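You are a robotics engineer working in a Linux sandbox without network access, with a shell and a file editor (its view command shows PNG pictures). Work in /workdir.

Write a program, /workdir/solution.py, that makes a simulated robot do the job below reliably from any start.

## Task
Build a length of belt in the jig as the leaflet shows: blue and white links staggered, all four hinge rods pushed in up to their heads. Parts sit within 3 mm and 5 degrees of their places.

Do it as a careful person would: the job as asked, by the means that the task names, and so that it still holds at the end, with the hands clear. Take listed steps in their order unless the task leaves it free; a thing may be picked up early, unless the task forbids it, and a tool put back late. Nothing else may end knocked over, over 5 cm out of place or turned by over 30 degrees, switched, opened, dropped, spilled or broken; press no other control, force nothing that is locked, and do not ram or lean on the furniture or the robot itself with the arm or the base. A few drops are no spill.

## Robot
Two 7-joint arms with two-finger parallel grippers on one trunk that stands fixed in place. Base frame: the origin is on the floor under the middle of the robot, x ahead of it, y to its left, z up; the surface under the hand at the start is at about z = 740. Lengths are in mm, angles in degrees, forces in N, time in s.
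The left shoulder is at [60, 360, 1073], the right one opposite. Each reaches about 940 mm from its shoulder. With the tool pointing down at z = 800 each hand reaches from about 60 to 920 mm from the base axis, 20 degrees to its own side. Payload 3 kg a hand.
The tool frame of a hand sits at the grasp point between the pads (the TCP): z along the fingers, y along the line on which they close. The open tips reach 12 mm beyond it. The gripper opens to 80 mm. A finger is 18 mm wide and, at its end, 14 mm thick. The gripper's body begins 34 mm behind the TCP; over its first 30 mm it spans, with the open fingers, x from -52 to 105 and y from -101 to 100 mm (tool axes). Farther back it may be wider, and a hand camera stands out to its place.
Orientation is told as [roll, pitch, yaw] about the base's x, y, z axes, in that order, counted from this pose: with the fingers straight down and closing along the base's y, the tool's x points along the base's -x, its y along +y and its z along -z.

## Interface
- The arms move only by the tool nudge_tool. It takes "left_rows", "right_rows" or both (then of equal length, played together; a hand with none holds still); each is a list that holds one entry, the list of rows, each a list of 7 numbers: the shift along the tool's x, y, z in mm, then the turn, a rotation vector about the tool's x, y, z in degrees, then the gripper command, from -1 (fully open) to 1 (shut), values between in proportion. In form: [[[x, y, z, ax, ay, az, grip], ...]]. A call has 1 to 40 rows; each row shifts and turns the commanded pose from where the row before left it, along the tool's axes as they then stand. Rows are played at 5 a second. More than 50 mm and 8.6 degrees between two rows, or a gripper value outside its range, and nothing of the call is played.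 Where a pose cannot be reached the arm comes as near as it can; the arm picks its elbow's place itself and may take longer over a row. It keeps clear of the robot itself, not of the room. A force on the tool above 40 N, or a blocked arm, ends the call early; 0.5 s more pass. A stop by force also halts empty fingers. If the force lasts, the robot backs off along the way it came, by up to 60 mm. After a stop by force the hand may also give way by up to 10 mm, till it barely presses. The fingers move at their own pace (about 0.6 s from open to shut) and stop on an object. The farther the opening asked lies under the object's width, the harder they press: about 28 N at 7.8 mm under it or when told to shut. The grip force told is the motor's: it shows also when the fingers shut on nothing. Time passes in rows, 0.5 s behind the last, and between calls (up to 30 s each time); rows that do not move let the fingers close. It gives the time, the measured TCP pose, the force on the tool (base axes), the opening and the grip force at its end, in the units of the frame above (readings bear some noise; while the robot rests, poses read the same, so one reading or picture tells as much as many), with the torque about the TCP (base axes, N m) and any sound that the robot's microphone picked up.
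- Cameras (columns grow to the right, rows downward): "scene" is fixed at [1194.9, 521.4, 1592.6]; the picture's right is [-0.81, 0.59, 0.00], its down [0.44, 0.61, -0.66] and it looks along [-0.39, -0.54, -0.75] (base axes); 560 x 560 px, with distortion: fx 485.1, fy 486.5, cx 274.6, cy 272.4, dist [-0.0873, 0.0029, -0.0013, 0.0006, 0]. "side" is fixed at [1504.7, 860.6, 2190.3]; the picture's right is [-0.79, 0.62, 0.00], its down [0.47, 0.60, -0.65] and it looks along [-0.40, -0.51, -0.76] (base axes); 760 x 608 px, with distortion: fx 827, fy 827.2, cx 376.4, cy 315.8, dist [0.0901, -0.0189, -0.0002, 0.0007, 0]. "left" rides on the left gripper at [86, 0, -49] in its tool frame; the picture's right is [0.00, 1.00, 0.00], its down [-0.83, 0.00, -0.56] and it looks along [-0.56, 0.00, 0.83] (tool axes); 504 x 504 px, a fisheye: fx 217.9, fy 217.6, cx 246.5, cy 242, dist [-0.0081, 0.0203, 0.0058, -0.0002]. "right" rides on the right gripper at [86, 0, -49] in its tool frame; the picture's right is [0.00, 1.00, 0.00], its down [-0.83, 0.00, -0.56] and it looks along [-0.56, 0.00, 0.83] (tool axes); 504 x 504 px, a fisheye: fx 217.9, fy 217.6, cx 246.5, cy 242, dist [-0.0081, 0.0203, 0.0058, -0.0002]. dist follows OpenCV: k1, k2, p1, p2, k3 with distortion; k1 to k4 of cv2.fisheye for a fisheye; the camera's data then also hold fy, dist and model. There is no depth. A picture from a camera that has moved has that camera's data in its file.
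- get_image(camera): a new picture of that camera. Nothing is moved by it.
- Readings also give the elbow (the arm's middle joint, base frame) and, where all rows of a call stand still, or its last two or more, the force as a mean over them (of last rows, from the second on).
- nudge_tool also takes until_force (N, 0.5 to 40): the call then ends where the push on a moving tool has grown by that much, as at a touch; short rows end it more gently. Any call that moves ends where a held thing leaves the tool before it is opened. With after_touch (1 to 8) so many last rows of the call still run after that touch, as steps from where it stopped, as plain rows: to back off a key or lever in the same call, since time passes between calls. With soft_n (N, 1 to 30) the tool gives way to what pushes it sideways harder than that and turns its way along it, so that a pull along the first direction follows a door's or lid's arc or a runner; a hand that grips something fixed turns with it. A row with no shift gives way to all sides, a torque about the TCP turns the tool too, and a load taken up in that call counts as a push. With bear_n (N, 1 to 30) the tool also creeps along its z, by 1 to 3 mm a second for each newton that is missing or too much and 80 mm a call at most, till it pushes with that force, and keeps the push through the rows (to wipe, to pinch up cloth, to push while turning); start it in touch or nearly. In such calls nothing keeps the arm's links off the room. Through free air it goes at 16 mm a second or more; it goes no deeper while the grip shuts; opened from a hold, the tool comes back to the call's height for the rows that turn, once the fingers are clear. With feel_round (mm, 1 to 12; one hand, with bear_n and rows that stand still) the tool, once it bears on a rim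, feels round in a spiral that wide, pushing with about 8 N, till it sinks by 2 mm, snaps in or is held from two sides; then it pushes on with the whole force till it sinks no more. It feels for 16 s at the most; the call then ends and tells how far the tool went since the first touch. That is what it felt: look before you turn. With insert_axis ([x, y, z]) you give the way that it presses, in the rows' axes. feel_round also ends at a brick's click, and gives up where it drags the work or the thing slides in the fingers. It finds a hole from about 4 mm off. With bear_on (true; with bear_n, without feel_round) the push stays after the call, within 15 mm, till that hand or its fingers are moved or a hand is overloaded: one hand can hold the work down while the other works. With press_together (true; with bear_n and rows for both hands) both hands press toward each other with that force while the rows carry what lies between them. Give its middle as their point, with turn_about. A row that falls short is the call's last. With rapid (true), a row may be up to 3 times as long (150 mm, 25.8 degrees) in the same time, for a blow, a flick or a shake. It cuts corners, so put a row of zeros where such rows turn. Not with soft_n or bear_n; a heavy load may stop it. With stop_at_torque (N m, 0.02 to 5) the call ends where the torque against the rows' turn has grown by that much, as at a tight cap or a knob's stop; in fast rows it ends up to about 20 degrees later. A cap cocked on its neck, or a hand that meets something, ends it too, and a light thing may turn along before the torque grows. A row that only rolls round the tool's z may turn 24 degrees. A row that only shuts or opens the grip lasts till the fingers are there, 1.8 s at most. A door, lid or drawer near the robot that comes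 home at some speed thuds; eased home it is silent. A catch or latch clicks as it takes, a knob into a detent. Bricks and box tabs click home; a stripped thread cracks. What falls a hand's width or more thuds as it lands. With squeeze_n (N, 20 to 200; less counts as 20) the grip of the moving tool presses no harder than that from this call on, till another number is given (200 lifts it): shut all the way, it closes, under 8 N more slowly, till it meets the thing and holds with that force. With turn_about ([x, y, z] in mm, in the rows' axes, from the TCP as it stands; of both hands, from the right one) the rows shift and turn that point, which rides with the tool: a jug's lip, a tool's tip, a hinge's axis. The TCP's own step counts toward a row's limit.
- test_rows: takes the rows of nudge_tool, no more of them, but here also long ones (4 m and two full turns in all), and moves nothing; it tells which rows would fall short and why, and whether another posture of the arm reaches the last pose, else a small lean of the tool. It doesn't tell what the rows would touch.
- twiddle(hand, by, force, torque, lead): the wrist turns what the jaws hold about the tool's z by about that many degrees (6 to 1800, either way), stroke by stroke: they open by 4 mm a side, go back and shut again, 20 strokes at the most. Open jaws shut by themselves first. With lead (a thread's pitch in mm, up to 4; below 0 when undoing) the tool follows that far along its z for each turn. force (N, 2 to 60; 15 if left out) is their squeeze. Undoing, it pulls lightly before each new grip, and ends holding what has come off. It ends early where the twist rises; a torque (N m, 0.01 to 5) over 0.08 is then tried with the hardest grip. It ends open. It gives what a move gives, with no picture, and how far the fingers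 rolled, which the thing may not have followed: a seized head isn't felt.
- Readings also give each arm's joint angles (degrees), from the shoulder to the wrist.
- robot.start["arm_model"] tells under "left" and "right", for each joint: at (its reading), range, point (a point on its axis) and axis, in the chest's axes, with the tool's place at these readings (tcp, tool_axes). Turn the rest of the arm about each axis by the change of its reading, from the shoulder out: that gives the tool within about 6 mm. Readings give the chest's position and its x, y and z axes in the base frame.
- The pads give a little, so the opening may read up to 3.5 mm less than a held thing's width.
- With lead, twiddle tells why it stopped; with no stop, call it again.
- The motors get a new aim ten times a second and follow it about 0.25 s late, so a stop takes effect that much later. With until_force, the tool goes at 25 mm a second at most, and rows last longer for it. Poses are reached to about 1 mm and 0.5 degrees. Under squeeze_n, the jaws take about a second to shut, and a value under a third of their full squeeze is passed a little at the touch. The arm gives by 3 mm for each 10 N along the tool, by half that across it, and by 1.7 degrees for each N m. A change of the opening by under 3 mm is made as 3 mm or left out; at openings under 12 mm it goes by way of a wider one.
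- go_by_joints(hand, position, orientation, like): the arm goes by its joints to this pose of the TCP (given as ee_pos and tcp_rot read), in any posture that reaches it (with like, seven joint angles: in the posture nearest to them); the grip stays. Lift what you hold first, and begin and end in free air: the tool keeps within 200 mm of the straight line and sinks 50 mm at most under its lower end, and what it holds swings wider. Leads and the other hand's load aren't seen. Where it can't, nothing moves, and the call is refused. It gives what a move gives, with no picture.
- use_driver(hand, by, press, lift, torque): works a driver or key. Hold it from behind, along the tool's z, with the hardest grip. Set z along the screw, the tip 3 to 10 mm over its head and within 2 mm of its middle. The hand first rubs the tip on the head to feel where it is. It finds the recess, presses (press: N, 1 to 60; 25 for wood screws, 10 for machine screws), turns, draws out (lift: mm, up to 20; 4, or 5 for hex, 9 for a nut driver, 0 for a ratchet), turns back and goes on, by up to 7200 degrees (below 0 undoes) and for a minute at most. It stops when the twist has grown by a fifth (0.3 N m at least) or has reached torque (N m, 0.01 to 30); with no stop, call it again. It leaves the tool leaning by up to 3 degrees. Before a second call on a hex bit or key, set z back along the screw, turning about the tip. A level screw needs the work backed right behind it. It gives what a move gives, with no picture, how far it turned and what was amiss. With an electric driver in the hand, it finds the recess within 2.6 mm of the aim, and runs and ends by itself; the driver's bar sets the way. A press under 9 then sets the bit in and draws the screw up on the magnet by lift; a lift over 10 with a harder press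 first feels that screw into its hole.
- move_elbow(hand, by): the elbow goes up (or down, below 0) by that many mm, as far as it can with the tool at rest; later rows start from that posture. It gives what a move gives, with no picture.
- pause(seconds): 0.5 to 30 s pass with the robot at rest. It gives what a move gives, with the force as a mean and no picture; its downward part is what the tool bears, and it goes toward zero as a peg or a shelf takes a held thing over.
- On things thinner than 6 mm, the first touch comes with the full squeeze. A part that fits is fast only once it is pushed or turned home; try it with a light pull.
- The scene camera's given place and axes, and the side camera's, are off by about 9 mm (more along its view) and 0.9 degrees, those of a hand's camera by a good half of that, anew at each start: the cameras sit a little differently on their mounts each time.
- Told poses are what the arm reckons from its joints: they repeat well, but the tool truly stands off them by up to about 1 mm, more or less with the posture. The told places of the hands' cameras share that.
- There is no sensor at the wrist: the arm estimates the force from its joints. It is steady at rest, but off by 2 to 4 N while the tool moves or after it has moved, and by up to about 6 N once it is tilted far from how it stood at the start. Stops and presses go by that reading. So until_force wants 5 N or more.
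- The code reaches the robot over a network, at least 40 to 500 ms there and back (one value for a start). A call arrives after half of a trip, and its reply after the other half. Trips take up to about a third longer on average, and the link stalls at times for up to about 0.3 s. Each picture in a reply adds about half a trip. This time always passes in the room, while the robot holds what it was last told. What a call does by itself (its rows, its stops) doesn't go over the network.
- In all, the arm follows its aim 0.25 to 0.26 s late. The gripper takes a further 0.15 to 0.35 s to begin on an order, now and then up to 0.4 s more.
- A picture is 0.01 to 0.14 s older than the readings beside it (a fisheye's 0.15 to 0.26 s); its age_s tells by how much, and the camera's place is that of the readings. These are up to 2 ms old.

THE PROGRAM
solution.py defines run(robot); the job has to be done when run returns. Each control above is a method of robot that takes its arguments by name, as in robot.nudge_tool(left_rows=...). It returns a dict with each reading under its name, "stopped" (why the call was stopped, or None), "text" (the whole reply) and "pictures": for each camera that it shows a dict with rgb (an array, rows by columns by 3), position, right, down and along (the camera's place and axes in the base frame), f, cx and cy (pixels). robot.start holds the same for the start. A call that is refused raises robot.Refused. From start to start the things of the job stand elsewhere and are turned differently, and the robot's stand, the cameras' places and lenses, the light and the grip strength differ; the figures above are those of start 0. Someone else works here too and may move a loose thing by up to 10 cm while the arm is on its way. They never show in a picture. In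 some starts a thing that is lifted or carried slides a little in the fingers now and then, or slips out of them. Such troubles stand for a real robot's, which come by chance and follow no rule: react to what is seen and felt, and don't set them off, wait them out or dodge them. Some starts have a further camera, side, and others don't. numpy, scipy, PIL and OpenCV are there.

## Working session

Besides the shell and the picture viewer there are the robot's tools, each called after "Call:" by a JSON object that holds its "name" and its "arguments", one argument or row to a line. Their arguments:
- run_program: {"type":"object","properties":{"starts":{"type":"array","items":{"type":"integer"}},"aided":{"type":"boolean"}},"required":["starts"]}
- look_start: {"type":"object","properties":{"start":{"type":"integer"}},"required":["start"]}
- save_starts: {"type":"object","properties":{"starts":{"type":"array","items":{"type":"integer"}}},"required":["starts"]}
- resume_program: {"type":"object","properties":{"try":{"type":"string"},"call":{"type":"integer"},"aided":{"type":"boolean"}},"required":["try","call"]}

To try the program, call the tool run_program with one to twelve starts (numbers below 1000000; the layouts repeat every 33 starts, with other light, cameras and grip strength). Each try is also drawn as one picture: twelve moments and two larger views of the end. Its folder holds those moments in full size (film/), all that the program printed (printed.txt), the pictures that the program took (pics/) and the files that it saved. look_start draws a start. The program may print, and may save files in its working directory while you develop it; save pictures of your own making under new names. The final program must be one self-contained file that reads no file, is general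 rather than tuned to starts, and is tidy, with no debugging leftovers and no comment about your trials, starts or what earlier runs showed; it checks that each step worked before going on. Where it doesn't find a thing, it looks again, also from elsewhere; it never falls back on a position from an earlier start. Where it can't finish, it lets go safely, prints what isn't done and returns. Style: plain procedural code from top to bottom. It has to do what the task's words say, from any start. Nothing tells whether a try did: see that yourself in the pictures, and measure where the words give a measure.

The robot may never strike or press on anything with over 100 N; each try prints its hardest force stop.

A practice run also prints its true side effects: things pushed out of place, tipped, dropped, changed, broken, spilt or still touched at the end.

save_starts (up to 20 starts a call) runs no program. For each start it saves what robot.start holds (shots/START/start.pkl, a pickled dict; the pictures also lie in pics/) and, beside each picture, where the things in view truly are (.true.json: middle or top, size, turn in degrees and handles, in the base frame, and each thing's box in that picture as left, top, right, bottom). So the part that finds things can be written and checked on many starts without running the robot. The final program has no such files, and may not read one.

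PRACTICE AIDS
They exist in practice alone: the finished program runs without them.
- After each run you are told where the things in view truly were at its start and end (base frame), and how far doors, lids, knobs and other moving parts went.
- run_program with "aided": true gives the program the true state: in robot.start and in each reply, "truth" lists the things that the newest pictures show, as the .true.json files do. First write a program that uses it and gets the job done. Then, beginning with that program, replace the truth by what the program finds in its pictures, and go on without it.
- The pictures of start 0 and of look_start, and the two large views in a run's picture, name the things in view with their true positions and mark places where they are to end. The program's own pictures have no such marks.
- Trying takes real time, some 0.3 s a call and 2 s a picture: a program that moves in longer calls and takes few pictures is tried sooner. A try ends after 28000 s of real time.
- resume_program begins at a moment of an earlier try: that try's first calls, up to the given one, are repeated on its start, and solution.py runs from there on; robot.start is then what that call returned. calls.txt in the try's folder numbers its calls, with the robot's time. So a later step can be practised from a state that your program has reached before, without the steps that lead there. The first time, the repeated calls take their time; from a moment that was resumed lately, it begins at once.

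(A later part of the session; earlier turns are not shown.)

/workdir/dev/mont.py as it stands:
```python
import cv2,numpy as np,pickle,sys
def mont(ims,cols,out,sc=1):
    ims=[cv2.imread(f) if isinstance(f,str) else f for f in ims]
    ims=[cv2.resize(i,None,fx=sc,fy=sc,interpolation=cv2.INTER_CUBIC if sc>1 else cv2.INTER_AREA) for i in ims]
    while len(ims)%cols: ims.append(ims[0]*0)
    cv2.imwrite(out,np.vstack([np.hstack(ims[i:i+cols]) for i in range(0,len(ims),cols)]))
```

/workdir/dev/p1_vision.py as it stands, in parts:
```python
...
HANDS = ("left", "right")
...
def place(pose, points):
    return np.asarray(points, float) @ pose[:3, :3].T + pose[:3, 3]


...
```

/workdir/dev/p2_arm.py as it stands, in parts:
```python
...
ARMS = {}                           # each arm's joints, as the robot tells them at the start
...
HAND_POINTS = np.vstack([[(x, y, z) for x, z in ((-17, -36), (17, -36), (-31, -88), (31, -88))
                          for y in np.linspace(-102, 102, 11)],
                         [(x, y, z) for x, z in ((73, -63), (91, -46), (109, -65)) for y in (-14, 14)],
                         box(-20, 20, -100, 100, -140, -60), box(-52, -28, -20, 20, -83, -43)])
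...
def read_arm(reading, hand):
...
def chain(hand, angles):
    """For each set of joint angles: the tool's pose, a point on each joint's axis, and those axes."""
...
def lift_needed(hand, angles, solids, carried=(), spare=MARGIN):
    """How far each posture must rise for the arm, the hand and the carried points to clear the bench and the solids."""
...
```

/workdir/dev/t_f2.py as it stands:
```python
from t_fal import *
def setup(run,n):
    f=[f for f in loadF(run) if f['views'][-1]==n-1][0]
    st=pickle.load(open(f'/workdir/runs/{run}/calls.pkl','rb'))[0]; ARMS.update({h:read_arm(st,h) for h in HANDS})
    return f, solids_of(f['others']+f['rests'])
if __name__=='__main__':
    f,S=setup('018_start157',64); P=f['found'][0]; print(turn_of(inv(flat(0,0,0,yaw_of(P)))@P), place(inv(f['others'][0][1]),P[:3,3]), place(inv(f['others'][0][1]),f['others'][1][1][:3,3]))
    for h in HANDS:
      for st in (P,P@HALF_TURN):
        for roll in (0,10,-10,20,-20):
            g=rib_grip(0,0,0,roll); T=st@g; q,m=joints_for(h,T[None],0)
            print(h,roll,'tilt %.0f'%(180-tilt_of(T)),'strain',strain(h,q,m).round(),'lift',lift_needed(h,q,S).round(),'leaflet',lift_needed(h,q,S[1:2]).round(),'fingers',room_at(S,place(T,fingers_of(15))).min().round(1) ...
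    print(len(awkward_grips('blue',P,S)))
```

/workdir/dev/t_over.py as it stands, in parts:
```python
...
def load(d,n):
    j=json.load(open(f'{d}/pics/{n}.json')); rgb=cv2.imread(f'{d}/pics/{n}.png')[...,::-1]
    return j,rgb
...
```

```bash
cd /workdir/dev; cat > t_305.py <<'E'
import pickle, numpy as np
np.set_printoptions(precision=1, suppress=True, linewidth=200)
src=''.join(open(f'/workdir/dev/{p}.py').read() for p in ['p1_vision','p2_arm','p3_robot'])
exec(src)
start,calls=pickle.load(open('/workdir/runs/034_start305/calls.pkl','rb'))
ARMS.update({h:read_arm(start,h) for h in HANDS})
for k in range(508,517):
    n,a,r=calls[k]
    print(k+1,n,r['right_ee_pos'],r['right_tcp_rot'],r['right_wrist_force'],r['right_wrist_torque'],r['right_joint angles'],r['right_opening'])
    if r['stopped']: print('   ',r['stopped'])
    ang=np.array([r['right_joint angles']])
    tools,joints,axes=chain('right',ang)
    print('    joints z',joints[0,:,2],'hand min z',place(tools[0],HAND_POINTS)[:,2].min(), 'lift', lift_needed('right',ang,[]))
    print('    wrist', joints[0,4], joints[0,6])
print(calls[513][2]['text'])
E
python3 t_305.py; grep -n "leaflet\|calibrated" /workdir/runs/034_start305/log.txt | cut -c1-200; sed -n 355,366p /workdir/runs/034_start305/log.txt | cut -c1-200
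```

```text
509 go_by_joints [516.6, -221.9, 874.3] [0.0, 67.5, -24.2] [0.1, 0.4, -1.1] [0.11, 0.27, -0.16] [4.0, 41.3, 0.5, 96.0, 27.2, 105.5, 19.9] 5.2
    joints z [1072.9 1072.9 1310.3 1255.9 1029.6 1029.6  912.2] hand min z 842.3740575336527 lift [-97.4]
    wrist [ 650.  -314.4 1029.6] [ 601.  -259.5  912.2]
510 go_by_joints [509.8, -228.1, 867.0] [-0.5, 86.0, -45.6] [0.0, -1.4, 0.6] [-0.12, 0.17, -0.01] [-4.4, 45.8, 1.0, 100.1, 44.8, 110.7, 23.8] 5.2
    joints z [1072.9 1072.9 1293.2 1234.1  962.4  962.4  874.5] hand min z 818.530794549665 lift [-73.5]
    wrist [ 626.8 -395.1  962.4] [ 580.8 -298.4  874.5]
511 nudge_tool [509.7, -227.7, 864.2] [-0.6, 86.0, -45.7] [0.1, -1.3, 0.9] [-0.14, 0.16, -0.02] [-4.4, 46.2, 1.0, 99.9, 44.7, 110.6, 23.7] 5.2
    joints z [1072.9 1072.9 1291.6 1232.1  959.4  959.4  871.4] hand min z 815.5400607374057 lift [-70.5]
    wrist [ 627.  -395.1  959.4] [ 580.7 -298.6  871.4]
512 nudge_tool [512.7, -227.1, 846.2] [-21.1, 81.5, -65.7] [3.2, 0.1, 22.0] [-2.89, -0.12, 0.33] [-2.7, 46.9, 0.0, 99.5, 43.5, 107.2, 25.7] 5.2
    joints z [1072.9 1072.9 1288.8 1228.6  954.4  954.4  859.2] hand min z 798.9052500991377 lift [-53.9]
    wrist [ 627.9 -386.6  954.4] [ 583.6 -296.2  859.2]
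513 nudge_tool [511.4, -227.1, 847.3] [-19.0, 81.9, -63.6] [4.7, 0.5, 37.8] [-5.08, -0.37, 0.47] [-2.9, 46.8, 0.1, 99.7, 43.6, 107.4, 25.3] 5.2
    joints z [1072.9 1072.9 1289.2 1229.1  954.4  954.4  859.8] hand min z 799.9231570807524 lift [-54.9]
    wrist [ 627.1 -387.7  954.4] [ 582.6 -296.8  859.8]
514 nudge_tool [513.1, -228.9, 847.1] [-19.8, 81.4, -64.3] [2.8, -1.1, 1.7] [-0.13, 0.04, -0.01] [-2.9, 46.6, 0.1, 99.6, 43.3, 107.1, 25.6] 5.2
    stopped in row 2 (right hand): the force on the tool passed its limit at 54 N (the readings are from after the stop); the commanded pose is now the measured one
    joints z [1072.9 1072.9 1290.  1230.1  956.9  956.9  861.3] hand min z 800.8472394078939 lift [-55.8]
    wrist [ 628.  -387.8  956.9] [ 584.1 -297.5  861.3]
515 nudge_tool [512.2, -228.2, 835.5] [-20.5, 81.5, -64.7] [1.0, -0.3, 2.2] [-0.26, 0.04, 0.0] [-2.9, 48.3, 0.3, 98.7, 43.0, 106.7, 25.2] 5.2
    stopped in row 6 (right hand): the force on the tool changed by as much as was asked; the commanded pose now lies on the row's line, as far along as the tool got
    joints z [1072.9 1072.9 1283.1 1221.5  944.4  944.4  848.9] hand min z 788.5889746491692 lift [-43.6]
    wrist [ 628.8 -386.1  944.4] [ 583.7 -296.4  848.9]
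516 nudge_tool [512.4, -228.3, 835.8] [-19.3, 81.6, -63.8] [1.1, 0.1, 4.0] [-0.41, -0.05, 0.04] [-3.0, 48.1, 0.3, 98.9, 43.2, 106.6, 25.0] 22.3
    joints z [1072.9 1072.9 1283.9 1222.6  945.4  945.4  849.9] hand min z 789.6885602666006 lift [-44.7]
    wrist [ 628.2 -387.1  945.4] [ 583.7 -297.1  849.9]
517 nudge_tool [511.7, -228.2, 879.9] [-18.1, 82.1, -62.9] [0.6, -0.4, 0.5] [-0.09, 0.25, -0.14] [-3.5, 42.5, 0.5, 101.7, 43.9, 109.0, 26.8] 22.3
    joints z [1072.9 1072.9 1305.9 1250.2  987.   987.   893.5] hand min z 833.7449206941296 lift [-88.7]
    wrist [ 625.3 -390.2  987. ] [ 582.7 -297.2  893.5]
clock: 910.5
left_ee_pos: [430.9, 498.8, 1069.4]
left_tcp_rot: [-0.1, 0.2, -15.1]
left_wrist_force: [0.2, 0.0, 1.1]
left_wrist_torque: [0.0, 0.04, 0.09]
left_opening: 16.4
left_grasp_force: 0.1
left_joint angles: [-20.6, -26.5, 0.0, 145.7, 0.0, 61.0, -35.7]
left_elbow: [-2.8, 335.9, 1393.1]
right_ee_pos: [513.1, -228.9, 847.1]
right_tcp_rot: [-19.8, 81.4, -64.3]
right_wrist_force: [2.8, -1.1, 1.7]
right_wrist_torque: [-0.13, 0.04, -0.01]
right_opening: 5.2
right_grasp_force: 38.0
right_joint angles: [-2.9, 46.6, 0.1, 99.6, 43.3, 107.1, 25.6]
right_elbow: [346.0, -374.2, 1229.9]
right joints allow a turn about the tool's z of: [100.0, -280.0]
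chest position: [0.3, -0.4, 1073.1]
chest axes: [[1.0, -0.0001, -0.0002], [0.0001, 1.0, 0.0004], [0.0002, -0.0004, 1.0]]
stops so far: 1, the hardest at 54 N
stopped in row 2 (right hand): the force on the tool passed its limit at 54 N (the readings are from after the stop); the commanded pose is now the measured one
14:31s c23 #4  jig [705.6 19.4 772.3] 89.69 0.62 leaflet [487.6 76.7 740.0] 86.69
43:81s c52 #10  calibrated [-2.4 2.8 -2.3 -0.4 0.3 0.2 2.0 1.1 4.6 -0.4 -0.2 -0.2 710.2 20.0 89.9] rms 0.88
56:81s c52 #10  calibrated [-2.6 2.8 -2.2 -0.4 0.3 0.2 2.0 1.1 4.6 -0.4 -0.2 -0.2 710.1 20.0 89.9] rms 1.04
57:81s c52 #10  leaflet [492.1 76.2 740.0] 87.45
860s c485 #73 l   jig [0.1 0.2 0.2] [-0.0 -0.0 0.0] 0.73
861s c486 #73 l settled 0 [0.2 0.1 -0.2] [0.0 -0.2 0.1] aim [0.0 -0.0 0.0]
864s c487 #73 l lowered [0.4 -0.1 -0.2] [1.8, 1.7, 1.9]
868s c490 #74 l   jig [-0.0 0.1 -0.1] [0.0 -0.0 -0.0] 0.81
868s c490 #74 l SEAT 3 [-0.1 -0.2 -0.0] [-0.4 -0.0 -0.0] 0.80
868s c490 #74 r TESTFLIP [555.4 -153.7 740.0] [513.9 -231.8 740.0] -45.00
868s c490 #74 l travel [430.0 500.0 1070.0] -15.00 rows 26 top 1070.00 swing 0 lift 0 berth 16
875s c492 #74 l   stride 0 16 25 [0.2 -0.8 0.2] [3.7 0.0 -3.6 0.0 -1.0 -0.1 0.9] 
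877s c493 #74 l   stride 16 25 25 [0.3 -0.1 -0.6] [0.0 0.1 -0.1 -0.0 0.1 0.0 0.0] 
878s c494 #74 r travel [553.5 -188.6 816.2] 86.86 rows 19 top 1070.00 swing 0 lift 0 berth 16
882s c496 #74 r   stride 0 16 18 [0.1 0.3 -0.3] [-1.9 0.1 1.9 0.0 -0.6 -0.6 0.1] 
884s c497 #74 r   stride 16 18 18 [0.2 0.3 -0.6] [-1.7 0.1 1.8 -0.0 -1.0 -0.6 0.4] 
```

```bash
cd /workdir; ls runs/034_start305/film; cat runs/034_start305/printed.txt; ls shots | head -50; sed -n 505,520p runs/034_start305/calls.txt | cut -c1-250
```

```text
00_0s.png
01_52s.png
02_107s.png
03_202s.png
04_280s.png
05_430s.png
06_594s.png
07_877s.png
08_1026s.png
09_1263s.png
10_1493s.png
11_1754s.png
Not done: the blue link of row 3 is not in its place.
Not done: the white link of row 3 is not in its place.
Not done: the white link of row 4 is not in its place.
Not done: the blue link of row 4 is not in its place.
Not done: the rod behind row 1 is not pushed home.
Not done: the rod behind row 2 is not pushed home.
Not done: the rod behind row 3 is not pushed home.
Not done: the rod behind row 4 is not pushed home.
real time 3860 cpu 1345
0
1
10
11
12
13
14
15
16
17
18
19
193
2
20
21
22
23
24
25
26
27
28
29
3
30
300
301
302
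303
304
305
306
307
308
309
31
310
311
312
313
314
315
316
317
318
32
4
5
6
505 898.5 s go_by_joints
506 900.0 s go_by_joints
507 901.4 s go_by_joints
508 902.7 s go_by_joints
509 904.1 s go_by_joints
510 905.4 s go_by_joints
511 906.8 s nudge_tool
512 908.3 s nudge_tool
513 909.4 s nudge_tool
514 910.5 s nudge_tool
515 912.4 s nudge_tool
516 914.3 s nudge_tool
517 916.3 s nudge_tool
518 918.3 s nudge_tool
519 920.4 s go_by_joints
520 922.2 s go_by_joints
```

View /workdir/runs/034_start305/film.png

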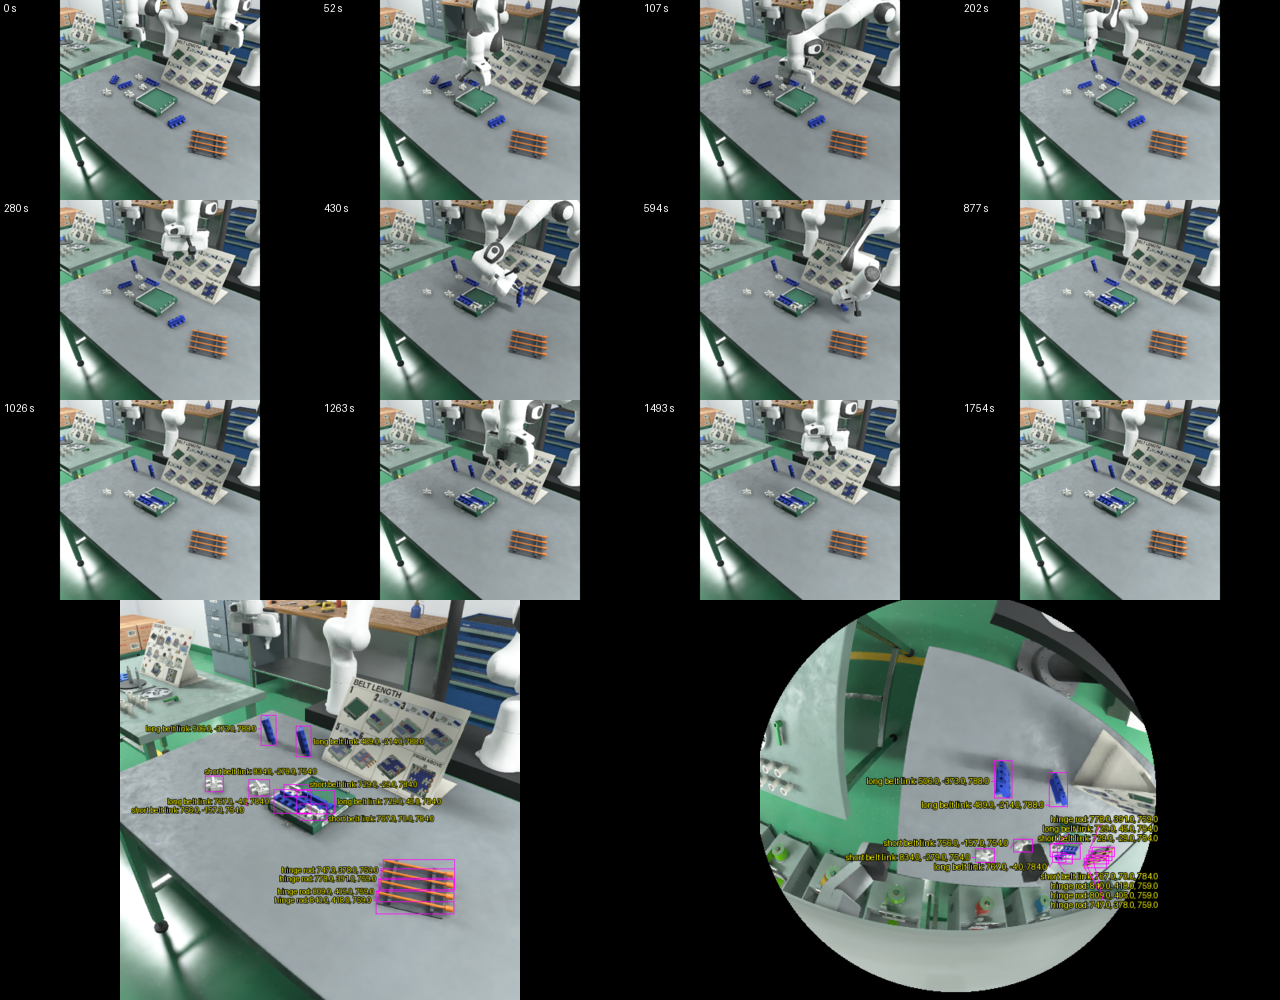

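```bash
cd /workdir/dev; sed -n 200,545p p1_vision.py
```

```text
# ---------------------------------------------------------------- pictures

def pixels(view, points):
    """Where points, given in the camera's frame, show in a fisheye picture."""
    radius = np.hypot(points[..., 0], points[..., 1]) + 1e-9
    angle = np.arctan2(radius, points[..., 2])
    scale = angle * np.polyval([*view["dist"][3::-1], 1], angle * angle) / radius
    return np.stack([view["f"] * scale * points[..., 0] + view["cx"],
                     view["fy"] * scale * points[..., 1] + view["cy"]], -1)


def in_picture(view, spots):
    rows, columns = view["image"].shape[:2]
    return ((np.hypot(spots[..., 0] - view["cx"], spots[..., 1] - view["cy"]) < 0.48 * columns)
            & (spots.min(-1) > 4) & (spots.max(-1) < rows - 5))


def sample(image, spots, how=cv2.INTER_LINEAR):
    spots = spots.astype(np.float32)
    return cv2.remap(image, spots[..., 0], spots[..., 1], how)


def layer(view, kind):
    """The picture in which a thing's edges are sought: for a rod, one that shows only what is orange."""
    if kind != "rod":
        return view["image"]
    if "orange" not in view:
        red, green, _ = view["image"].transpose(2, 0, 1)
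        balance = np.median((red / (green + 1))[green > 50])
        orange = np.clip(red - balance * green, 0, 3 * (255 - green))      # over-exposed white has no colour
        view["orange"] = np.dstack([orange] * 3).astype(np.float32)
    return view["orange"]


def hidden(planes, points, eye, grow=0.0):
    """Which of the points the solids hide from the eye."""
    start = heights(planes, points) - grow
    slope = heights(planes, eye) - grow - start
    cross = -start / np.where(abs(slope) < 1e-9, 1e-9, slope)
    enter = np.maximum(np.where(slope < 0, cross, 0).max(-1), 0)
    leave = np.minimum(np.where(slope >= 0, cross, 1).min(-1), 1)
    return (leave > enter).any(-1)


def in_sight(view, points, others=()):
    """Which points are in the picture, and hidden neither by the gripper nor by the other things."""
    seen = in_picture(view, pixels(view, place(inv(view["eye"]), points)))
    screens = [(view["gripper"], view["tool"])] + [(SHAPES[kind]["planes"], pose) for kind, pose in others]
    for planes, pose in screens:
        back = inv(pose)
        seen[seen] = ~hidden(planes, place(back, points[seen]), place(back, view["eye"][:3, 3]), 0.3)
    return seen


def visible_edges(view, kind, pose, others=()):
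    shape = SHAPES[kind]
    eye = place(inv(pose), view["eye"][:3, 3])
    sight = unit(eye - shape["points"])
    a, b = (sight * shape["n1"]).sum(1), (sight * shape["n2"]).sum(1)
    index = np.flatnonzero(np.where(shape["sharp"], np.maximum(a, b) > 0.05, a * b < 0))
    index = index[~hidden(shape["planes"], shape["points"][index], eye, -0.15)]
    return index[in_sight(view, place(pose, shape["points"][index]), others)]


def edges_in_picture(view, kind, pose, index):
    """Edge samples: their places in the camera's frame, pixels, normals and foreshortening."""
    relative = inv(view["eye"]) @ pose
    points = place(relative, SHAPES[kind]["points"][index])
    spots = pixels(view, points)
    tangents = pixels(view, points + 0.1 * SHAPES[kind]["along"][index] @ relative[:3, :3].T) - spots
    stretch = norm(tangents, axis=1) * norm(points, axis=1) / (0.1 * view["f"])
    return points, spots, unit(tangents)[:, ::-1] * (1, -1), stretch


def match_edges(view, kind, pose, index, reach):
    """Looks up to reach pixels across each edge sample for the edge in the picture.

    Gives the offsets, their weights, which samples are over-exposed, and the offsets' gradients for a small move of
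    the thing in its own frame.
    """
    points, spots, normals, stretch = edges_in_picture(view, kind, pose, index)
    steps = np.arange(-reach - 1, reach + 1.01, 0.5)
    across = spots[:, None] + steps[:, None] * normals[:, None]
    tangents = (normals[:, ::-1] * (1, -1))[:, None]
    profile = sum(sample(layer(view, kind), across + k * tangents, cv2.INTER_CUBIC) for k in (-1, 0, 1)) / 3
    change = profile[:, 2:] - profile[:, :-2]
    strength = norm(change, axis=2) * (SHAPES[kind]["shade"][index, None] * change.sum(2) >= 0)
    inner, steps = strength[:, 1:-1], steps[2:-2]
    peaks = (inner >= strength[:, :-2]) & (inner > strength[:, 2:])
    merit = peaks * np.minimum(inner, 40 + 0.2 * inner) * np.exp(-0.5 * (steps / (0.6 * reach)) ** 2)
    best, each = merit.argmax(1), np.arange(len(index))
    a, b, c = (strength[each, best + k] for k in range(3))
    offsets = steps[best] + 0.5 * np.clip(0.5 * (a - c) / np.minimum(a - 2 * b + c, -1e-6), -1, 1)
    clipped = (sample(view["image"], across)[..., 1] > 250).astype(float)
    offsets += BLOOM * (clipped[each, best + 4] - clipped[each, best])
    weights = np.clip((b - 4) / 14, 0, 1) * (merit.max(1) > 0) * np.minimum(2 * stretch, 1)
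    pull = np.stack([((pixels(view, points + 0.01 * axis) - spots) * normals).sum(1) / 0.01 for axis in np.eye(3)], 1)
    own = pull @ (inv(view["eye"]) @ pose)[:3, :3]
    slope = np.hstack([own, np.radians(np.cross(SHAPES[kind]["points"][index], own))])
    return offsets, weights, clipped[:, 2 * reach + 2], slope


LEVEL = (5, 5, 0.01, 0.01, 0.01, 5)     # how freely a thing that stands level may move in a fit
LOOSE = (5, 5, 5, 5, 5, 5)
ROLLING = (5, 5, 0.3, 0.01, 0.1, 5)
TUMBLING = (5, 5, 5, 0.01, 5, 5)


def fit(views, kind, pose, freedom=LEVEL, others=(), reaches=(4, 4, 3, 3, 2, 2, 2)):
    """Moves a thing's model onto its edges in the pictures; gives the pose and the share of edges that match."""
    moved, stiffness = np.zeros(6), 0.3 / np.array(freedom, float) ** 2
    for turn, reach in enumerate(reaches):
        if turn % 3 == 0:
            shown = [(view, visible_edges(view, kind, pose, others)) for view in views]
        if sum(len(index) for _, index in shown) < 25:
            return pose, 0.0
        matches = [match_edges(view, kind, pose, index, reach) for view, index in shown if len(index)]
        offsets, weights, clipped, slope = map(np.concatenate, zip(*matches))
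        for repeat in range(2):
            weighted = slope.T * (weights / (1 + (offsets / (0.25 * reach)) ** 2)) ** 2
            step = np.linalg.solve(weighted @ slope + np.diag(stiffness), weighted @ offsets - stiffness * moved)
            offsets, moved, pose = offsets - slope @ step, moved + step, pose @ frame(step[:3], step[3:])
    matched = (abs(offsets) < 0.6) * np.minimum(2 * weights, 1)
    return pose, float(matched.sum() / np.maximum(matched, 1 - 0.6 * clipped).sum())


def edge_field(view, kind, blur):
    """For each pixel, the direction of the edges about it, as a vector at twice their angle."""
    if (kind, blur) not in view["fields"]:
        smooth = cv2.GaussianBlur(layer(view, kind), (0, 0), 0.7)
        gx, gy = (cv2.Sobel(smooth, cv2.CV_32F, k, 1 - k, scale=1 / 8) for k in (1, 0))
        xx, xy, yy = (gx * gx).sum(2), (gx * gy).sum(2), (gy * gy).sum(2)
        field = np.dstack([xx - yy, 2 * xy]) / (xx + yy + 60)[..., None]
        view["fields"][kind, blur] = cv2.GaussianBlur(field, (0, 0), blur)
    return view["fields"][kind, blur]


def search(views, kind, poses, radius, step, blur=1.0, others=(), ground=None):
    """Tries the poses, each shifted over a grid, level or along the ground; gives each one's best, best first."""
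    ticks = step * np.arange(-round(radius / step), round(radius / step) + 1)
    shifts = np.array([(x, y, 0.0) for x in ticks for y in ticks])
    found = []
    for pose in poses:
        if ground is not None:
            feet = place(pose, FEET[kind]) + (shifts * (1, 1, 0))[:, None]
            shifts[:, 2] = (sample(ground, on_map(feet), cv2.INTER_NEAREST) - feet[..., 2]).max(1)
        total, count = np.zeros(len(shifts)), 10
        for view in views:
            index = visible_edges(view, kind, pose, others)
            index = index[::1 + len(index) // 250]
            if len(index):
                points, _, normals, _ = edges_in_picture(view, kind, pose, index)
                doubled = np.stack([normals[:, 0] ** 2 - normals[:, 1] ** 2, 2 * normals.prod(1)], 1)
                spots = pixels(view, (points + (shifts @ view["eye"][:3, :3])[:, None]).astype(np.float32))
                total += (sample(edge_field(view, kind, blur), spots) * doubled).sum((1, 2))
                count += len(index)
        found.append((total.max() / count, frame(shifts[total.argmax()]) @ pose))
    return sorted(found, key=lambda entry: -entry[0])


# ---------------------------------------------------------------- the bench from above

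MAP_STEP = 2.0
MAP = np.stack(np.meshgrid(np.arange(200, 1060, MAP_STEP), np.arange(-720, 720, MAP_STEP), indexing="ij"), -1)


def on_map(points):
    """The map's column and row at these points."""
    return ((points[..., :2] - MAP[0, 0]) / MAP_STEP)[..., ::-1]


def relief(solids):
    """A map of the heights of the bench and of these solids, each given by its corners."""
    ground = np.full(MAP.shape[:2], TABLE, np.float32)
    for corners in sorted(solids, key=lambda corners: corners[:, 2].max()):
        cv2.fillConvexPoly(ground, cv2.convexHull(on_map(corners).round().astype(np.int32)), corners[:, 2].max())
    return ground


def from_above(view, height, others=()):
    """The picture laid out on a level plane, its colours balanced on the bench; and where it shows that plane."""
    points = np.dstack([MAP, np.full(MAP.shape[:2], height)])
    seen = in_sight(view, points[::4, ::4], others) & (norm(points[::4, ::4] - view["eye"][:3, 3], axis=2) < 700)
    seen = cv2.resize(seen.astype(np.uint8), MAP.shape[1::-1], interpolation=cv2.INTER_NEAREST) > 0
    colours = sample(view["image"], pixels(view, place(inv(view["eye"]), points))) + 4
    grey = colours[seen & (colours.min(2) > 0.65 * colours.max(2))]
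    if len(grey):
        colours = colours / np.median(grey, axis=0)
    return colours.astype(np.float32), seen


def patches(mask, least, most):
    """The map's points of each connected patch whose area lies between least and most."""
    count, labels, stats, _ = cv2.connectedComponentsWithStats(mask.astype(np.uint8))
    return [MAP[labels == k] for k in range(1, count) if least <= stats[k, cv2.CC_STAT_AREA] * MAP_STEP ** 2 <= most]


def find_jig(views):
    """The green plate with rails on three sides and posts on the fourth."""
    found = []
    for view in views:
        colours, seen = from_above(view, TABLE + JIG_HEIGHT)
        green = seen & (colours[..., 1] > 1.15 * colours[..., 0]) & (colours[..., 1] > 1.05 * colours[..., 2])
        green = cv2.morphologyEx(green.astype(np.uint8), cv2.MORPH_OPEN, np.ones((9, 9), np.uint8))
        for points in patches(green, 12000, 45000):
            (x, y), sides, angle = cv2.minAreaRect(points.astype(np.float32))
            if max(sides) < 260:
                poses = [flat(x, y, TABLE + JIG_HEIGHT, angle + quarter + a)
                         for quarter in (0, 90, 180, 270) for a in (-4, -2, 0, 2, 4)]
                for _, pose in search([view], "jig", poses, 24, 2)[:6]:
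                    found.append(fit([view], "jig", pose, (5, 5, 3, 0.3, 0.3, 5)))
    return max(found, key=lambda entry: entry[1], default=(None, 0.0))


def find_leaflet(views, jig):
    """The leaflet stands behind the jig and faces it."""
    poses = [flat(*place(jig, (0, 250, 0))[:2], TABLE, yaw_of(jig) + a) for a in range(-30, 31, 2)]
    _, pose = search(views, "leaflet", poses, 168, 6, 2.5)[0]
    return search(views, "leaflet", [pose @ flat(0, 0, 0, a) for a in np.arange(-3, 3.1, 0.5)], 12, 2)[0][1]


def tinted(colours, seen, kind):
    """Where the map has the colour of this kind of part."""
    red, green, blue = colours.transpose(2, 0, 1)
    if kind == "blue":
        return seen & (blue > 1.4 * red) & (blue > 1.25 * green)
    if kind == "rod":
        return seen & (red > 1.5 * blue) & (red > 1.2 * green)
    grey = np.where(seen, colours.min(2), 1)
    ground = cv2.medianBlur(np.clip(80 * grey, 0, 255).astype(np.uint8), 51) / 80
    busy = cv2.morphologyEx(grey, cv2.MORPH_GRADIENT, np.ones((7, 7), np.uint8))
    bluish = cv2.dilate(tinted(colours, seen, "blue").astype(np.uint8), np.ones((7, 7), np.uint8)) > 0
    return seen & (grey > 1.06 * ground) & (busy > 0.25 * ground) & ~bluish


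def best_fit(views, kind, poses, radius, others, freedom=LEVEL, tries=3):
    """Searches about the poses, then fits the most promising ones; gives the best pose and its quality."""
    distance = min(norm(view["eye"][:3, 3] - poses[0][:3, 3]) for view in views)
    step = max(distance / 150, radius / 14)
    found = search(views, kind, poses, radius, step, 1.0 if step * 150 < 1.3 * distance else 2.0, others)
    return max((fit(views, kind, pose, freedom, others) for _, pose in found[:tries]), key=lambda entry: entry[1])


def find_links(view, kind, height, others):
    """The links of this kind that stand at this height, each with the quality of its fit."""
    coloured = tinted(*from_above(view, height + 13, others), needed_as(kind))
    density = cv2.GaussianBlur(coloured.astype(np.float32), (0, 0), 4 + 1.5 * CELLS[kind])
    peaks = (density > 0.12) & (density == cv2.dilate(density, np.ones((21, 21), np.uint8)))
    peaks &= norm(MAP - view["eye"][:2, 3], axis=2) < 420
    yaws = range(0, 360 if kind in OVERTURNED else 180, 9)
    found = [best_fit([view], kind, [flat(*spot, height, yaw) for yaw in yaws], 20, others)
             for spot in MAP[peaks][np.argsort(-density[peaks])[:10]]]
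    return [(pose, quality) for pose, quality in found
            if quality > 0.5 and in_sight(view, place(pose, SHAPES[kind]["points"][::9]), others).mean() > 0.75]


def find_overturned(views, colour, others):
    """The links of this colour that seem to lie overturned on the bench or in the jig: kind, pose and quality."""
    kinds = [kind for kind in OVERTURNED if needed_as(kind) == colour]
    return [(kind, *fit(views, kind, pose, LEVEL, others))
            for view, kind, height in itertools.product(views, kinds, (TABLE, TABLE + JIG_HEIGHT))
            for pose, _ in find_links(view, kind, height, others)]


def lying_rod(head, direction, height):
    """A rod that lies level on the rest, or else with its head and its tip on the bench."""
    pose = flat(*head, TABLE + height, np.degrees(np.arctan2(direction[1], direction[0])))
    return pose if height == ROD_REST else pose @ frame(turn=(0, -1.1, 0))


def orange_at(view, pose, strips):
    """How orange the picture is at each point of these strips, which are given in the frame of this pose."""
    return sample(layer(view, "rod"), pixels(view, place(inv(view["eye"]) @ pose, strips)))[..., 0]


def orange_across(view, point, direction):
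    """How much orange the picture shows across a rod: twice as much at its head as at its tip."""
    strips = [[(x, y, 0) for y in range(-14, 15)] for x in range(-4, 5)]
    return orange_at(view, lying_rod(point, direction, ROD_REST), strips).sum()


def shaft_seen(view, rod, poses):
    """For each of these poses in a rod's frame, how surely a shaft shows there, from -1 to 1."""
    orange = orange_at(view, rod, [place(pose, [(0, y, 3) for y in range(-4, 5)]) for pose in poses])
    return np.minimum(orange.max(1) / SHAFT_ORANGE, 2) - 1


def tipped_as_seen(view, rod):
    """The pose of a rod that is seen from behind its head, tipped so that it ends where its shaft is seen to end."""
    tips = np.array([frame(turn=(0, angle, 0)) for angle in np.arange(-15, 10, 0.1)])
    tip = tips[np.cumsum(shaft_seen(view, rod, tips @ flat(-150, 0, 0))).argmax()]
    return rod @ tip if tilt_of(tip) > 1.05 and in_sight(view, place(rod @ tip, [(-150, 0, 8)])).all() else rod


def find_rods(view, others):
    """The rods on the rest or on the bench, each with the quality of its fit."""
    found, eye = [], view["eye"][:3, 3]
    for points in patches(tinted(*from_above(view, TABLE + ROD_REST, others), "rod"), 500, 3500):
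        middle = points.mean(0)
        direction = np.linalg.svd(points - middle, full_matrices=False)[2][0]
        if 125 < np.ptp(points @ direction) < 190:
            ends = [(middle + (((points - middle) @ way).max() - 13) * way, way) for way in (direction, -direction)]
            end, direction = max(ends, key=lambda entry: orange_across(view, *entry))
            fits = []
            for height, likelihood in ((ROD_REST, 1), (6, 0.85)):
                head = eye[:2] + (end - eye[:2]) * (eye[2] - TABLE - height) / (eye[2] - TABLE - ROD_REST)
                pose, quality = best_fit([view], "rod", [lying_rod(head, direction, height)], 12, others, ROLLING)
                fits.append((pose, likelihood * quality))
            found.append(max(fits, key=lambda entry: entry[1]))
    return [(pose, quality) for pose, quality in found
            if quality > 0.45 and in_sight(view, place(pose, [(12, 0, 0), (-ROD_TIP - 4, 0, 0)]), others).all()]


def slid_along(views, rod):
    """A shaft looks alike all along: moves a rod along its line, either way round, to where its ends match too."""
    poses = [rod @ flat(x - ROD_TIP / 2, 0, 0, yaw) @ flat(ROD_TIP / 2, 0, 0)
             for x in range(-90, 91, 3) for yaw in (0, 180)]
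    return best_fit(views, "rod", poses, 0, (), TUMBLING, 2)[0]


def find_fallen(views, kind, middle, ground, others):
    """A part that has come to rest on other things near this point, level or aslant; and the quality of its fit."""
    if kind == "rod":
        yaws, origin, freedom = range(0, 360, 4), flat(ROD_TIP / 2, 0, 0), TUMBLING
        leans = [[(0, pitch, 0) for pitch in pitches] for pitches in ((0, 6, -6), (12, -12, 18, -18, 24, -24))]
    else:
        yaws, origin, freedom = range(0, 180, 9), frame(), LOOSE
        leans = [[(x, y, 0) for x in range(-48, 49, 12) for y in range(-48, 49, 12) if low <= np.hypot(x, y) < high]
                 for low, high in ((0, 1), (1, 20), (20, 40), (40, 50))]
    tiles = [middle[:2] + (x, y) for x in (-54, 0, 54) for y in (-54, 0, 54)]
    best = (None, 0.0)
    for turns in leans:
        poses = [flat(*tile, TABLE + JIG_HEIGHT, yaw) @ frame(turn=turn) @ origin
                 for tile in tiles for yaw in yaws for turn in turns]
        for _, pose in search(views, kind, poses, 27, 3, 2.0, (), ground)[:12]:
            nearby = [pose @ inv(origin) @ flat(0, 0, up, yaw * yaws.step) @ origin
                      for up in (0, -3) for yaw in (0, -0.3, 0.3)]
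            pose, _ = best_fit(views, kind, nearby, 4, (), freedom, 1)
            if kind == "rod":
                pose = slid_along(views, pose)
            feet = place(pose, FEET[kind])
            if (sample(ground, on_map(feet[None]))[0] > feet[:, 2] + 5).mean() < 0.25:
                best = max(best, fit(views, kind, pose, freedom, others), key=lambda entry: entry[1])
        if best[1] > 0.68:
            break
    return best
```

```bash
cd /workdir/dev; cat t_blue.py; cat t_ov5.py; cat off.py; grep -h "FALLEN\|TESTFLIP" ../runs/034_*/log.txt | cut -c1-160
```

```text
import sys,pickle,glob,time,numpy as np,cv2
src=open('/workdir/solution.py').read(); g={'__name__':'offline'}; exec(src,g)
globals().update({k:v for k,v in g.items() if not k.startswith('__')})
d='/workdir/runs/032_start427/'
start,calls=pickle.load(open(d+'calls.pkl','rb')); ARMS.update({h:read_arm(start,h) for h in HANDS})
K=pickle.load(open(d+'views.pkl','rb')); F=pickle.load(open(d+'fallen.pkl','rb'))[0]
views=[dict(K[n],image=K[n]['rgb'].astype(np.float32),fields={}) for n in F['views']]
print(np.round(place(OVERTURNED['blue on back'],[(0,19,7),(0,-19,7),(0,0,27.4)]),1))
t=time.time(); fs=find_overturned(views,'blue',F['others']); print(time.time()-t)
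for k,p,q in fs: print(k,p[:3,3].round(1),round(yaw_of(p),1),round(q,2))
kind,pose,q=max(fs,key=lambda f:f[2])
jig=K[34]['jig']; solids=solids_of(F['others'][:1]+[('leaflet',K[34]['leaflet'])]+[o for o in F['others'][1:] if o[0]!='leaflet'])
t=time.time(); pl=righting_grips(kind,pose,solids); print(time.time()-t,len(pl))
for p in pl[:12]: print(p.hand,round(p.cost,1),p.grip[:3,3].round(1),p.grip[:3,2].round(2),p.grip[:3,0].round(2),p.hold[:3,3].round(1),p.hold[:3,2].round(2))
t=time.time(); p=plan_fetch(kind,pose,jig,jig,solids); print(time.time()-t,p)
pickle.dump((kind,pose,jig,K[34]['leaflet'],solids,F),open('/tmp/blue.pkl','wb'))
from t_f2 import *
for run in ('020_start133','020_start138','020_start134'):
    F=loadF(run); st=pickle.load(open(f'/workdir/runs/{run}/calls.pkl','rb'))[0]; ARMS.update({h:read_arm(st,h) for h in HANDS})
    for f in F[:3]:
        S=solids_of(f['others']+f['rests']); jig=f['others'][0][1]
        R=sorted(find_overturned(f['V'],f['others']),key=lambda r:-r[2]); print(run,f['views'][-1]+1,[(k,round(q,2)) for k,p,q in R][:5],[(round(t['tilt'])) for t in f['true']],end=' ')
        if R and R[0][2]>.6:
            k,P,q=R[0]; p=plan_fetch(k,P,jig,jig,S); print(p.cost,end='')
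        print()
import sys,pickle,json,glob,time
from p1_vision import *
from mont import mont
def toolpose(r,h):
    M=np.eye(4); M[:3,:3]=Rotation.from_euler('xyz',r[h+'_tcp_rot'],degrees=True).as_matrix()@np.diag([-1.,1,-1]); M[:3,3]=r[h+'_ee_pos']; return M
def mkview(p,r,h):
    E=np.eye(4); E[:3,:3]=Rotation.from_matrix(np.array([p['right'],p['down'],p['along']]).T).as_matrix(); E[:3,3]=p['position']
    return dict(p,image=p['rgb'].astype(np.float32),eye=E,tool=toolpose(r,h),gripper=gripper_planes(r[h+'_opening']),fields={},hand=h)
def startviews(s):
    d=pickle.load(open(f'/workdir/shots/{s}/start.pkl','rb')); return [mkview(d['pictures'][h],d,h) for h in HANDS]
def truth(s):
    th={}
    for f in glob.glob(f'/workdir/shots/{s}/pics/*.true.json'):
        for t in json.load(open(f))['things']: th[(t['name'],tuple(t['centre']))]=t
    return list(th.values())
def draw(view,things,sc=2,others=()):
    img=cv2.resize(np.clip(view['image'],0,255).astype(np.uint8),None,fx=sc,fy=sc,interpolation=cv2.INTER_CUBIC)
    for kind,pose in things:
        i=visible_edges(view,kind,pose,others); uv=(pixels(view,place(inv(view['eye'])@pose,SHAPES[kind]['points'][i]))+.5)*sc-.5
        for u in uv: cv2.circle(img,(int(round(u[0]*16)),int(round(u[1]*16))),12,(255,0,0),-1,cv2.LINE_AA,4)
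    return img[::-1,::-1,::-1].copy()
81s c52 #10 r TESTFLIP [701.1 -372.2 740.0] [541.7 -399.9 740.0] -45.00
170s c89 #14 r FALLEN blue 0.16 [616.6 -315.4 771.7] 41.15 45.98
405s c221 #34 l TESTFLIP [765.7 205.4 740.0] [598.3 216.1 740.0] -90.00
461s c254 #38 l FALLEN blue on back 0.77 [562.9 240.5 740.0] -124.47 0.00
641s c359 #54 l FALLEN blue 0.22 [576.7 263.1 753.1] 68.18 13.33
868s c490 #74 r TESTFLIP [555.4 -153.7 740.0] [513.9 -231.8 740.0] -45.00
940s c531 #78 r FALLEN blue 0.17 [477.8 -156.2 741.6] 132.50 6.81
1214s c689 #105 r FALLEN blue 0.35 [756.1 -3.1 785.4] 89.95 11.72
1386s c779 #120 l FALLEN blue 0.27 [731.6 45.1 796.7] 89.85 48.52
1545s c862 #135 r FALLEN blue 0.34 [756.0 -3.4 785.2] 89.91 11.49
1717s c952 #150 l FALLEN blue 0.30 [731.4 45.2 796.5] 90.52 52.01
76s c52 #10 l TESTFLIP [696.0 244.8 740.0] [696.2 254.0 740.0] -90.00
154s c85 #14 l FALLEN blue on back 0.85 [632.6 269.4 740.0] -3.48 0.00
299s c172 #24 r TESTFLIP [778.3 -382.0 740.0] [667.8 -389.9 740.0] 90.00
359s c210 #28 r FALLEN blue 0.19 [583.9 -379.7 773.6] 127.32 18.60
583s c348 #48 l TESTFLIP [736.2 240.5 740.0] [584.2 338.1 740.0] -45.00
641s c383 #52 l FALLEN blue 0.21 [664.3 397.9 777.0] 24.46 35.72
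882s c538 #79 r FALLEN blue 0.29 [611.9 10.5 795.2] 89.76 0.20
1041s c628 #94 l FALLEN blue on rib 0.40 [541.8 381.6 740.0] 127.83 0.00
1190s c711 #109 r FALLEN blue 0.30 [611.8 10.4 795.4] 89.83 0.39
1351s c801 #124 l FALLEN blue 0.30 [584.1 54.5 779.9] 89.63 1.72
85s c52 #10 r TESTFLIP [700.8 -146.4 740.0] [640.0 -166.1 740.0] -45.00
183s c91 #14 r FALLEN blue 0.21 [559.0 -196.1 783.6] 123.92 52.57
528s c297 #48 l TESTFLIP [666.4 313.7 740.0] [752.5 449.8 740.0] 90.00
586s c332 #52 l FALLEN blue 0.21 [675.7 460.2 751.6] 43.68 4.82
954s c554 #87 r FALLEN blue 0.30 [583.0 54.8 780.8] 89.74 5.11
1127s c644 #102 l FALLEN blue 0.29 [619.7 4.6 781.2] 91.63 3.21
1289s c727 #117 r FALLEN blue 0.31 [583.0 55.2 780.7] 89.61 5.21
1462s c817 #132 l FALLEN blue 0.30 [619.5 4.4 781.0] 91.24 3.23
74s c52 #10 l TESTFLIP [548.9 431.8 740.0] [598.2 299.9 740.0] 90.00
152s c85 #14 l FALLEN blue on back 0.81 [652.7 301.3 740.0] -162.54 0.00
322s c190 #26 r TESTFLIP [503.9 -307.6 740.0] [625.8 -288.1 740.0] -45.00
451s c275 #36 r TESTFLIP [801.0 -169.1 740.0] [765.9 -176.3 740.0] -90.00
518s c314 #40 r FALLEN blue 0.21 [684.9 -163.8 765.1] -2.46 9.82
839s c534 #75 r FALLEN blue on back 0.78 [816.3 -177.9 740.0] 131.50 0.00
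911s c567 #79 r FALLEN blue on back 0.69 [840.8 -37.0 740.0] 96.83 0.00
1079s c676 #96 l FALLEN blue on back 0.80 [840.7 -38.4 740.0] 96.67 0.00
1201s c759 #111 r FALLEN blue on back 0.68 [841.2 -37.4 740.0] 96.77 0.00
1339s c849 #126 l FALLEN blue on back 0.77 [840.4 -38.4 740.0] 96.69 0.00
78s c52 #10 r TESTFLIP [402.9 -357.0 740.0] [527.8 -389.8 740.0] -90.00
166s c88 #14 r FALLEN blue 0.30 [612.1 -307.2 785.2] 12.48 34.82
387s c225 #34 l TESTFLIP [854.1 359.1 740.0] [500.0 198.2 740.0] 45.00
449s c261 #38 l FALLEN blue 0.25 [565.6 122.7 792.6] 84.40 11.83
921s c570 #88 r FALLEN blue 0.29 [620.1 6.6 781.4] 89.34 2.84
1082s c660 #103 l FALLEN blue 0.30 [582.1 54.9 779.3] 89.91 3.63
1233s c743 #118 r FALLEN blue 0.32 [585.3 56.1 779.9] 89.53 0.97
1391s c833 #133 l FALLEN blue 0.31 [611.5 51.8 788.0] 90.66 15.62
90s c53 #10 l TESTFLIP [386.9 64.6 740.0] [394.1 136.2 740.0] 45.00
182s c87 #14 l FALLEN blue 0.20 [470.1 75.2 756.6] 109.99 40.31
427s c218 #34 r TESTFLIP [693.6 -108.7 740.0] [589.9 -143.9 740.0] -45.00
488s c252 #38 r FALLEN blue 0.18 [511.3 -229.7 791.8] 37.44 36.74
878s c470 #73 r FALLEN blue 0.30 [569.5 56.0 779.7] 89.77 4.75
1058s c560 #88 l FALLEN blue 0.33 [534.0 104.7 784.4] 90.08 2.21
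1230s c643 #103 r FALLEN blue 0.30 [569.6 56.2 780.0] 89.83 4.66
1408s c733 #118 l FALLEN blue on back 0.35 [554.6 -217.8 770.0] -67.92 0.00
```

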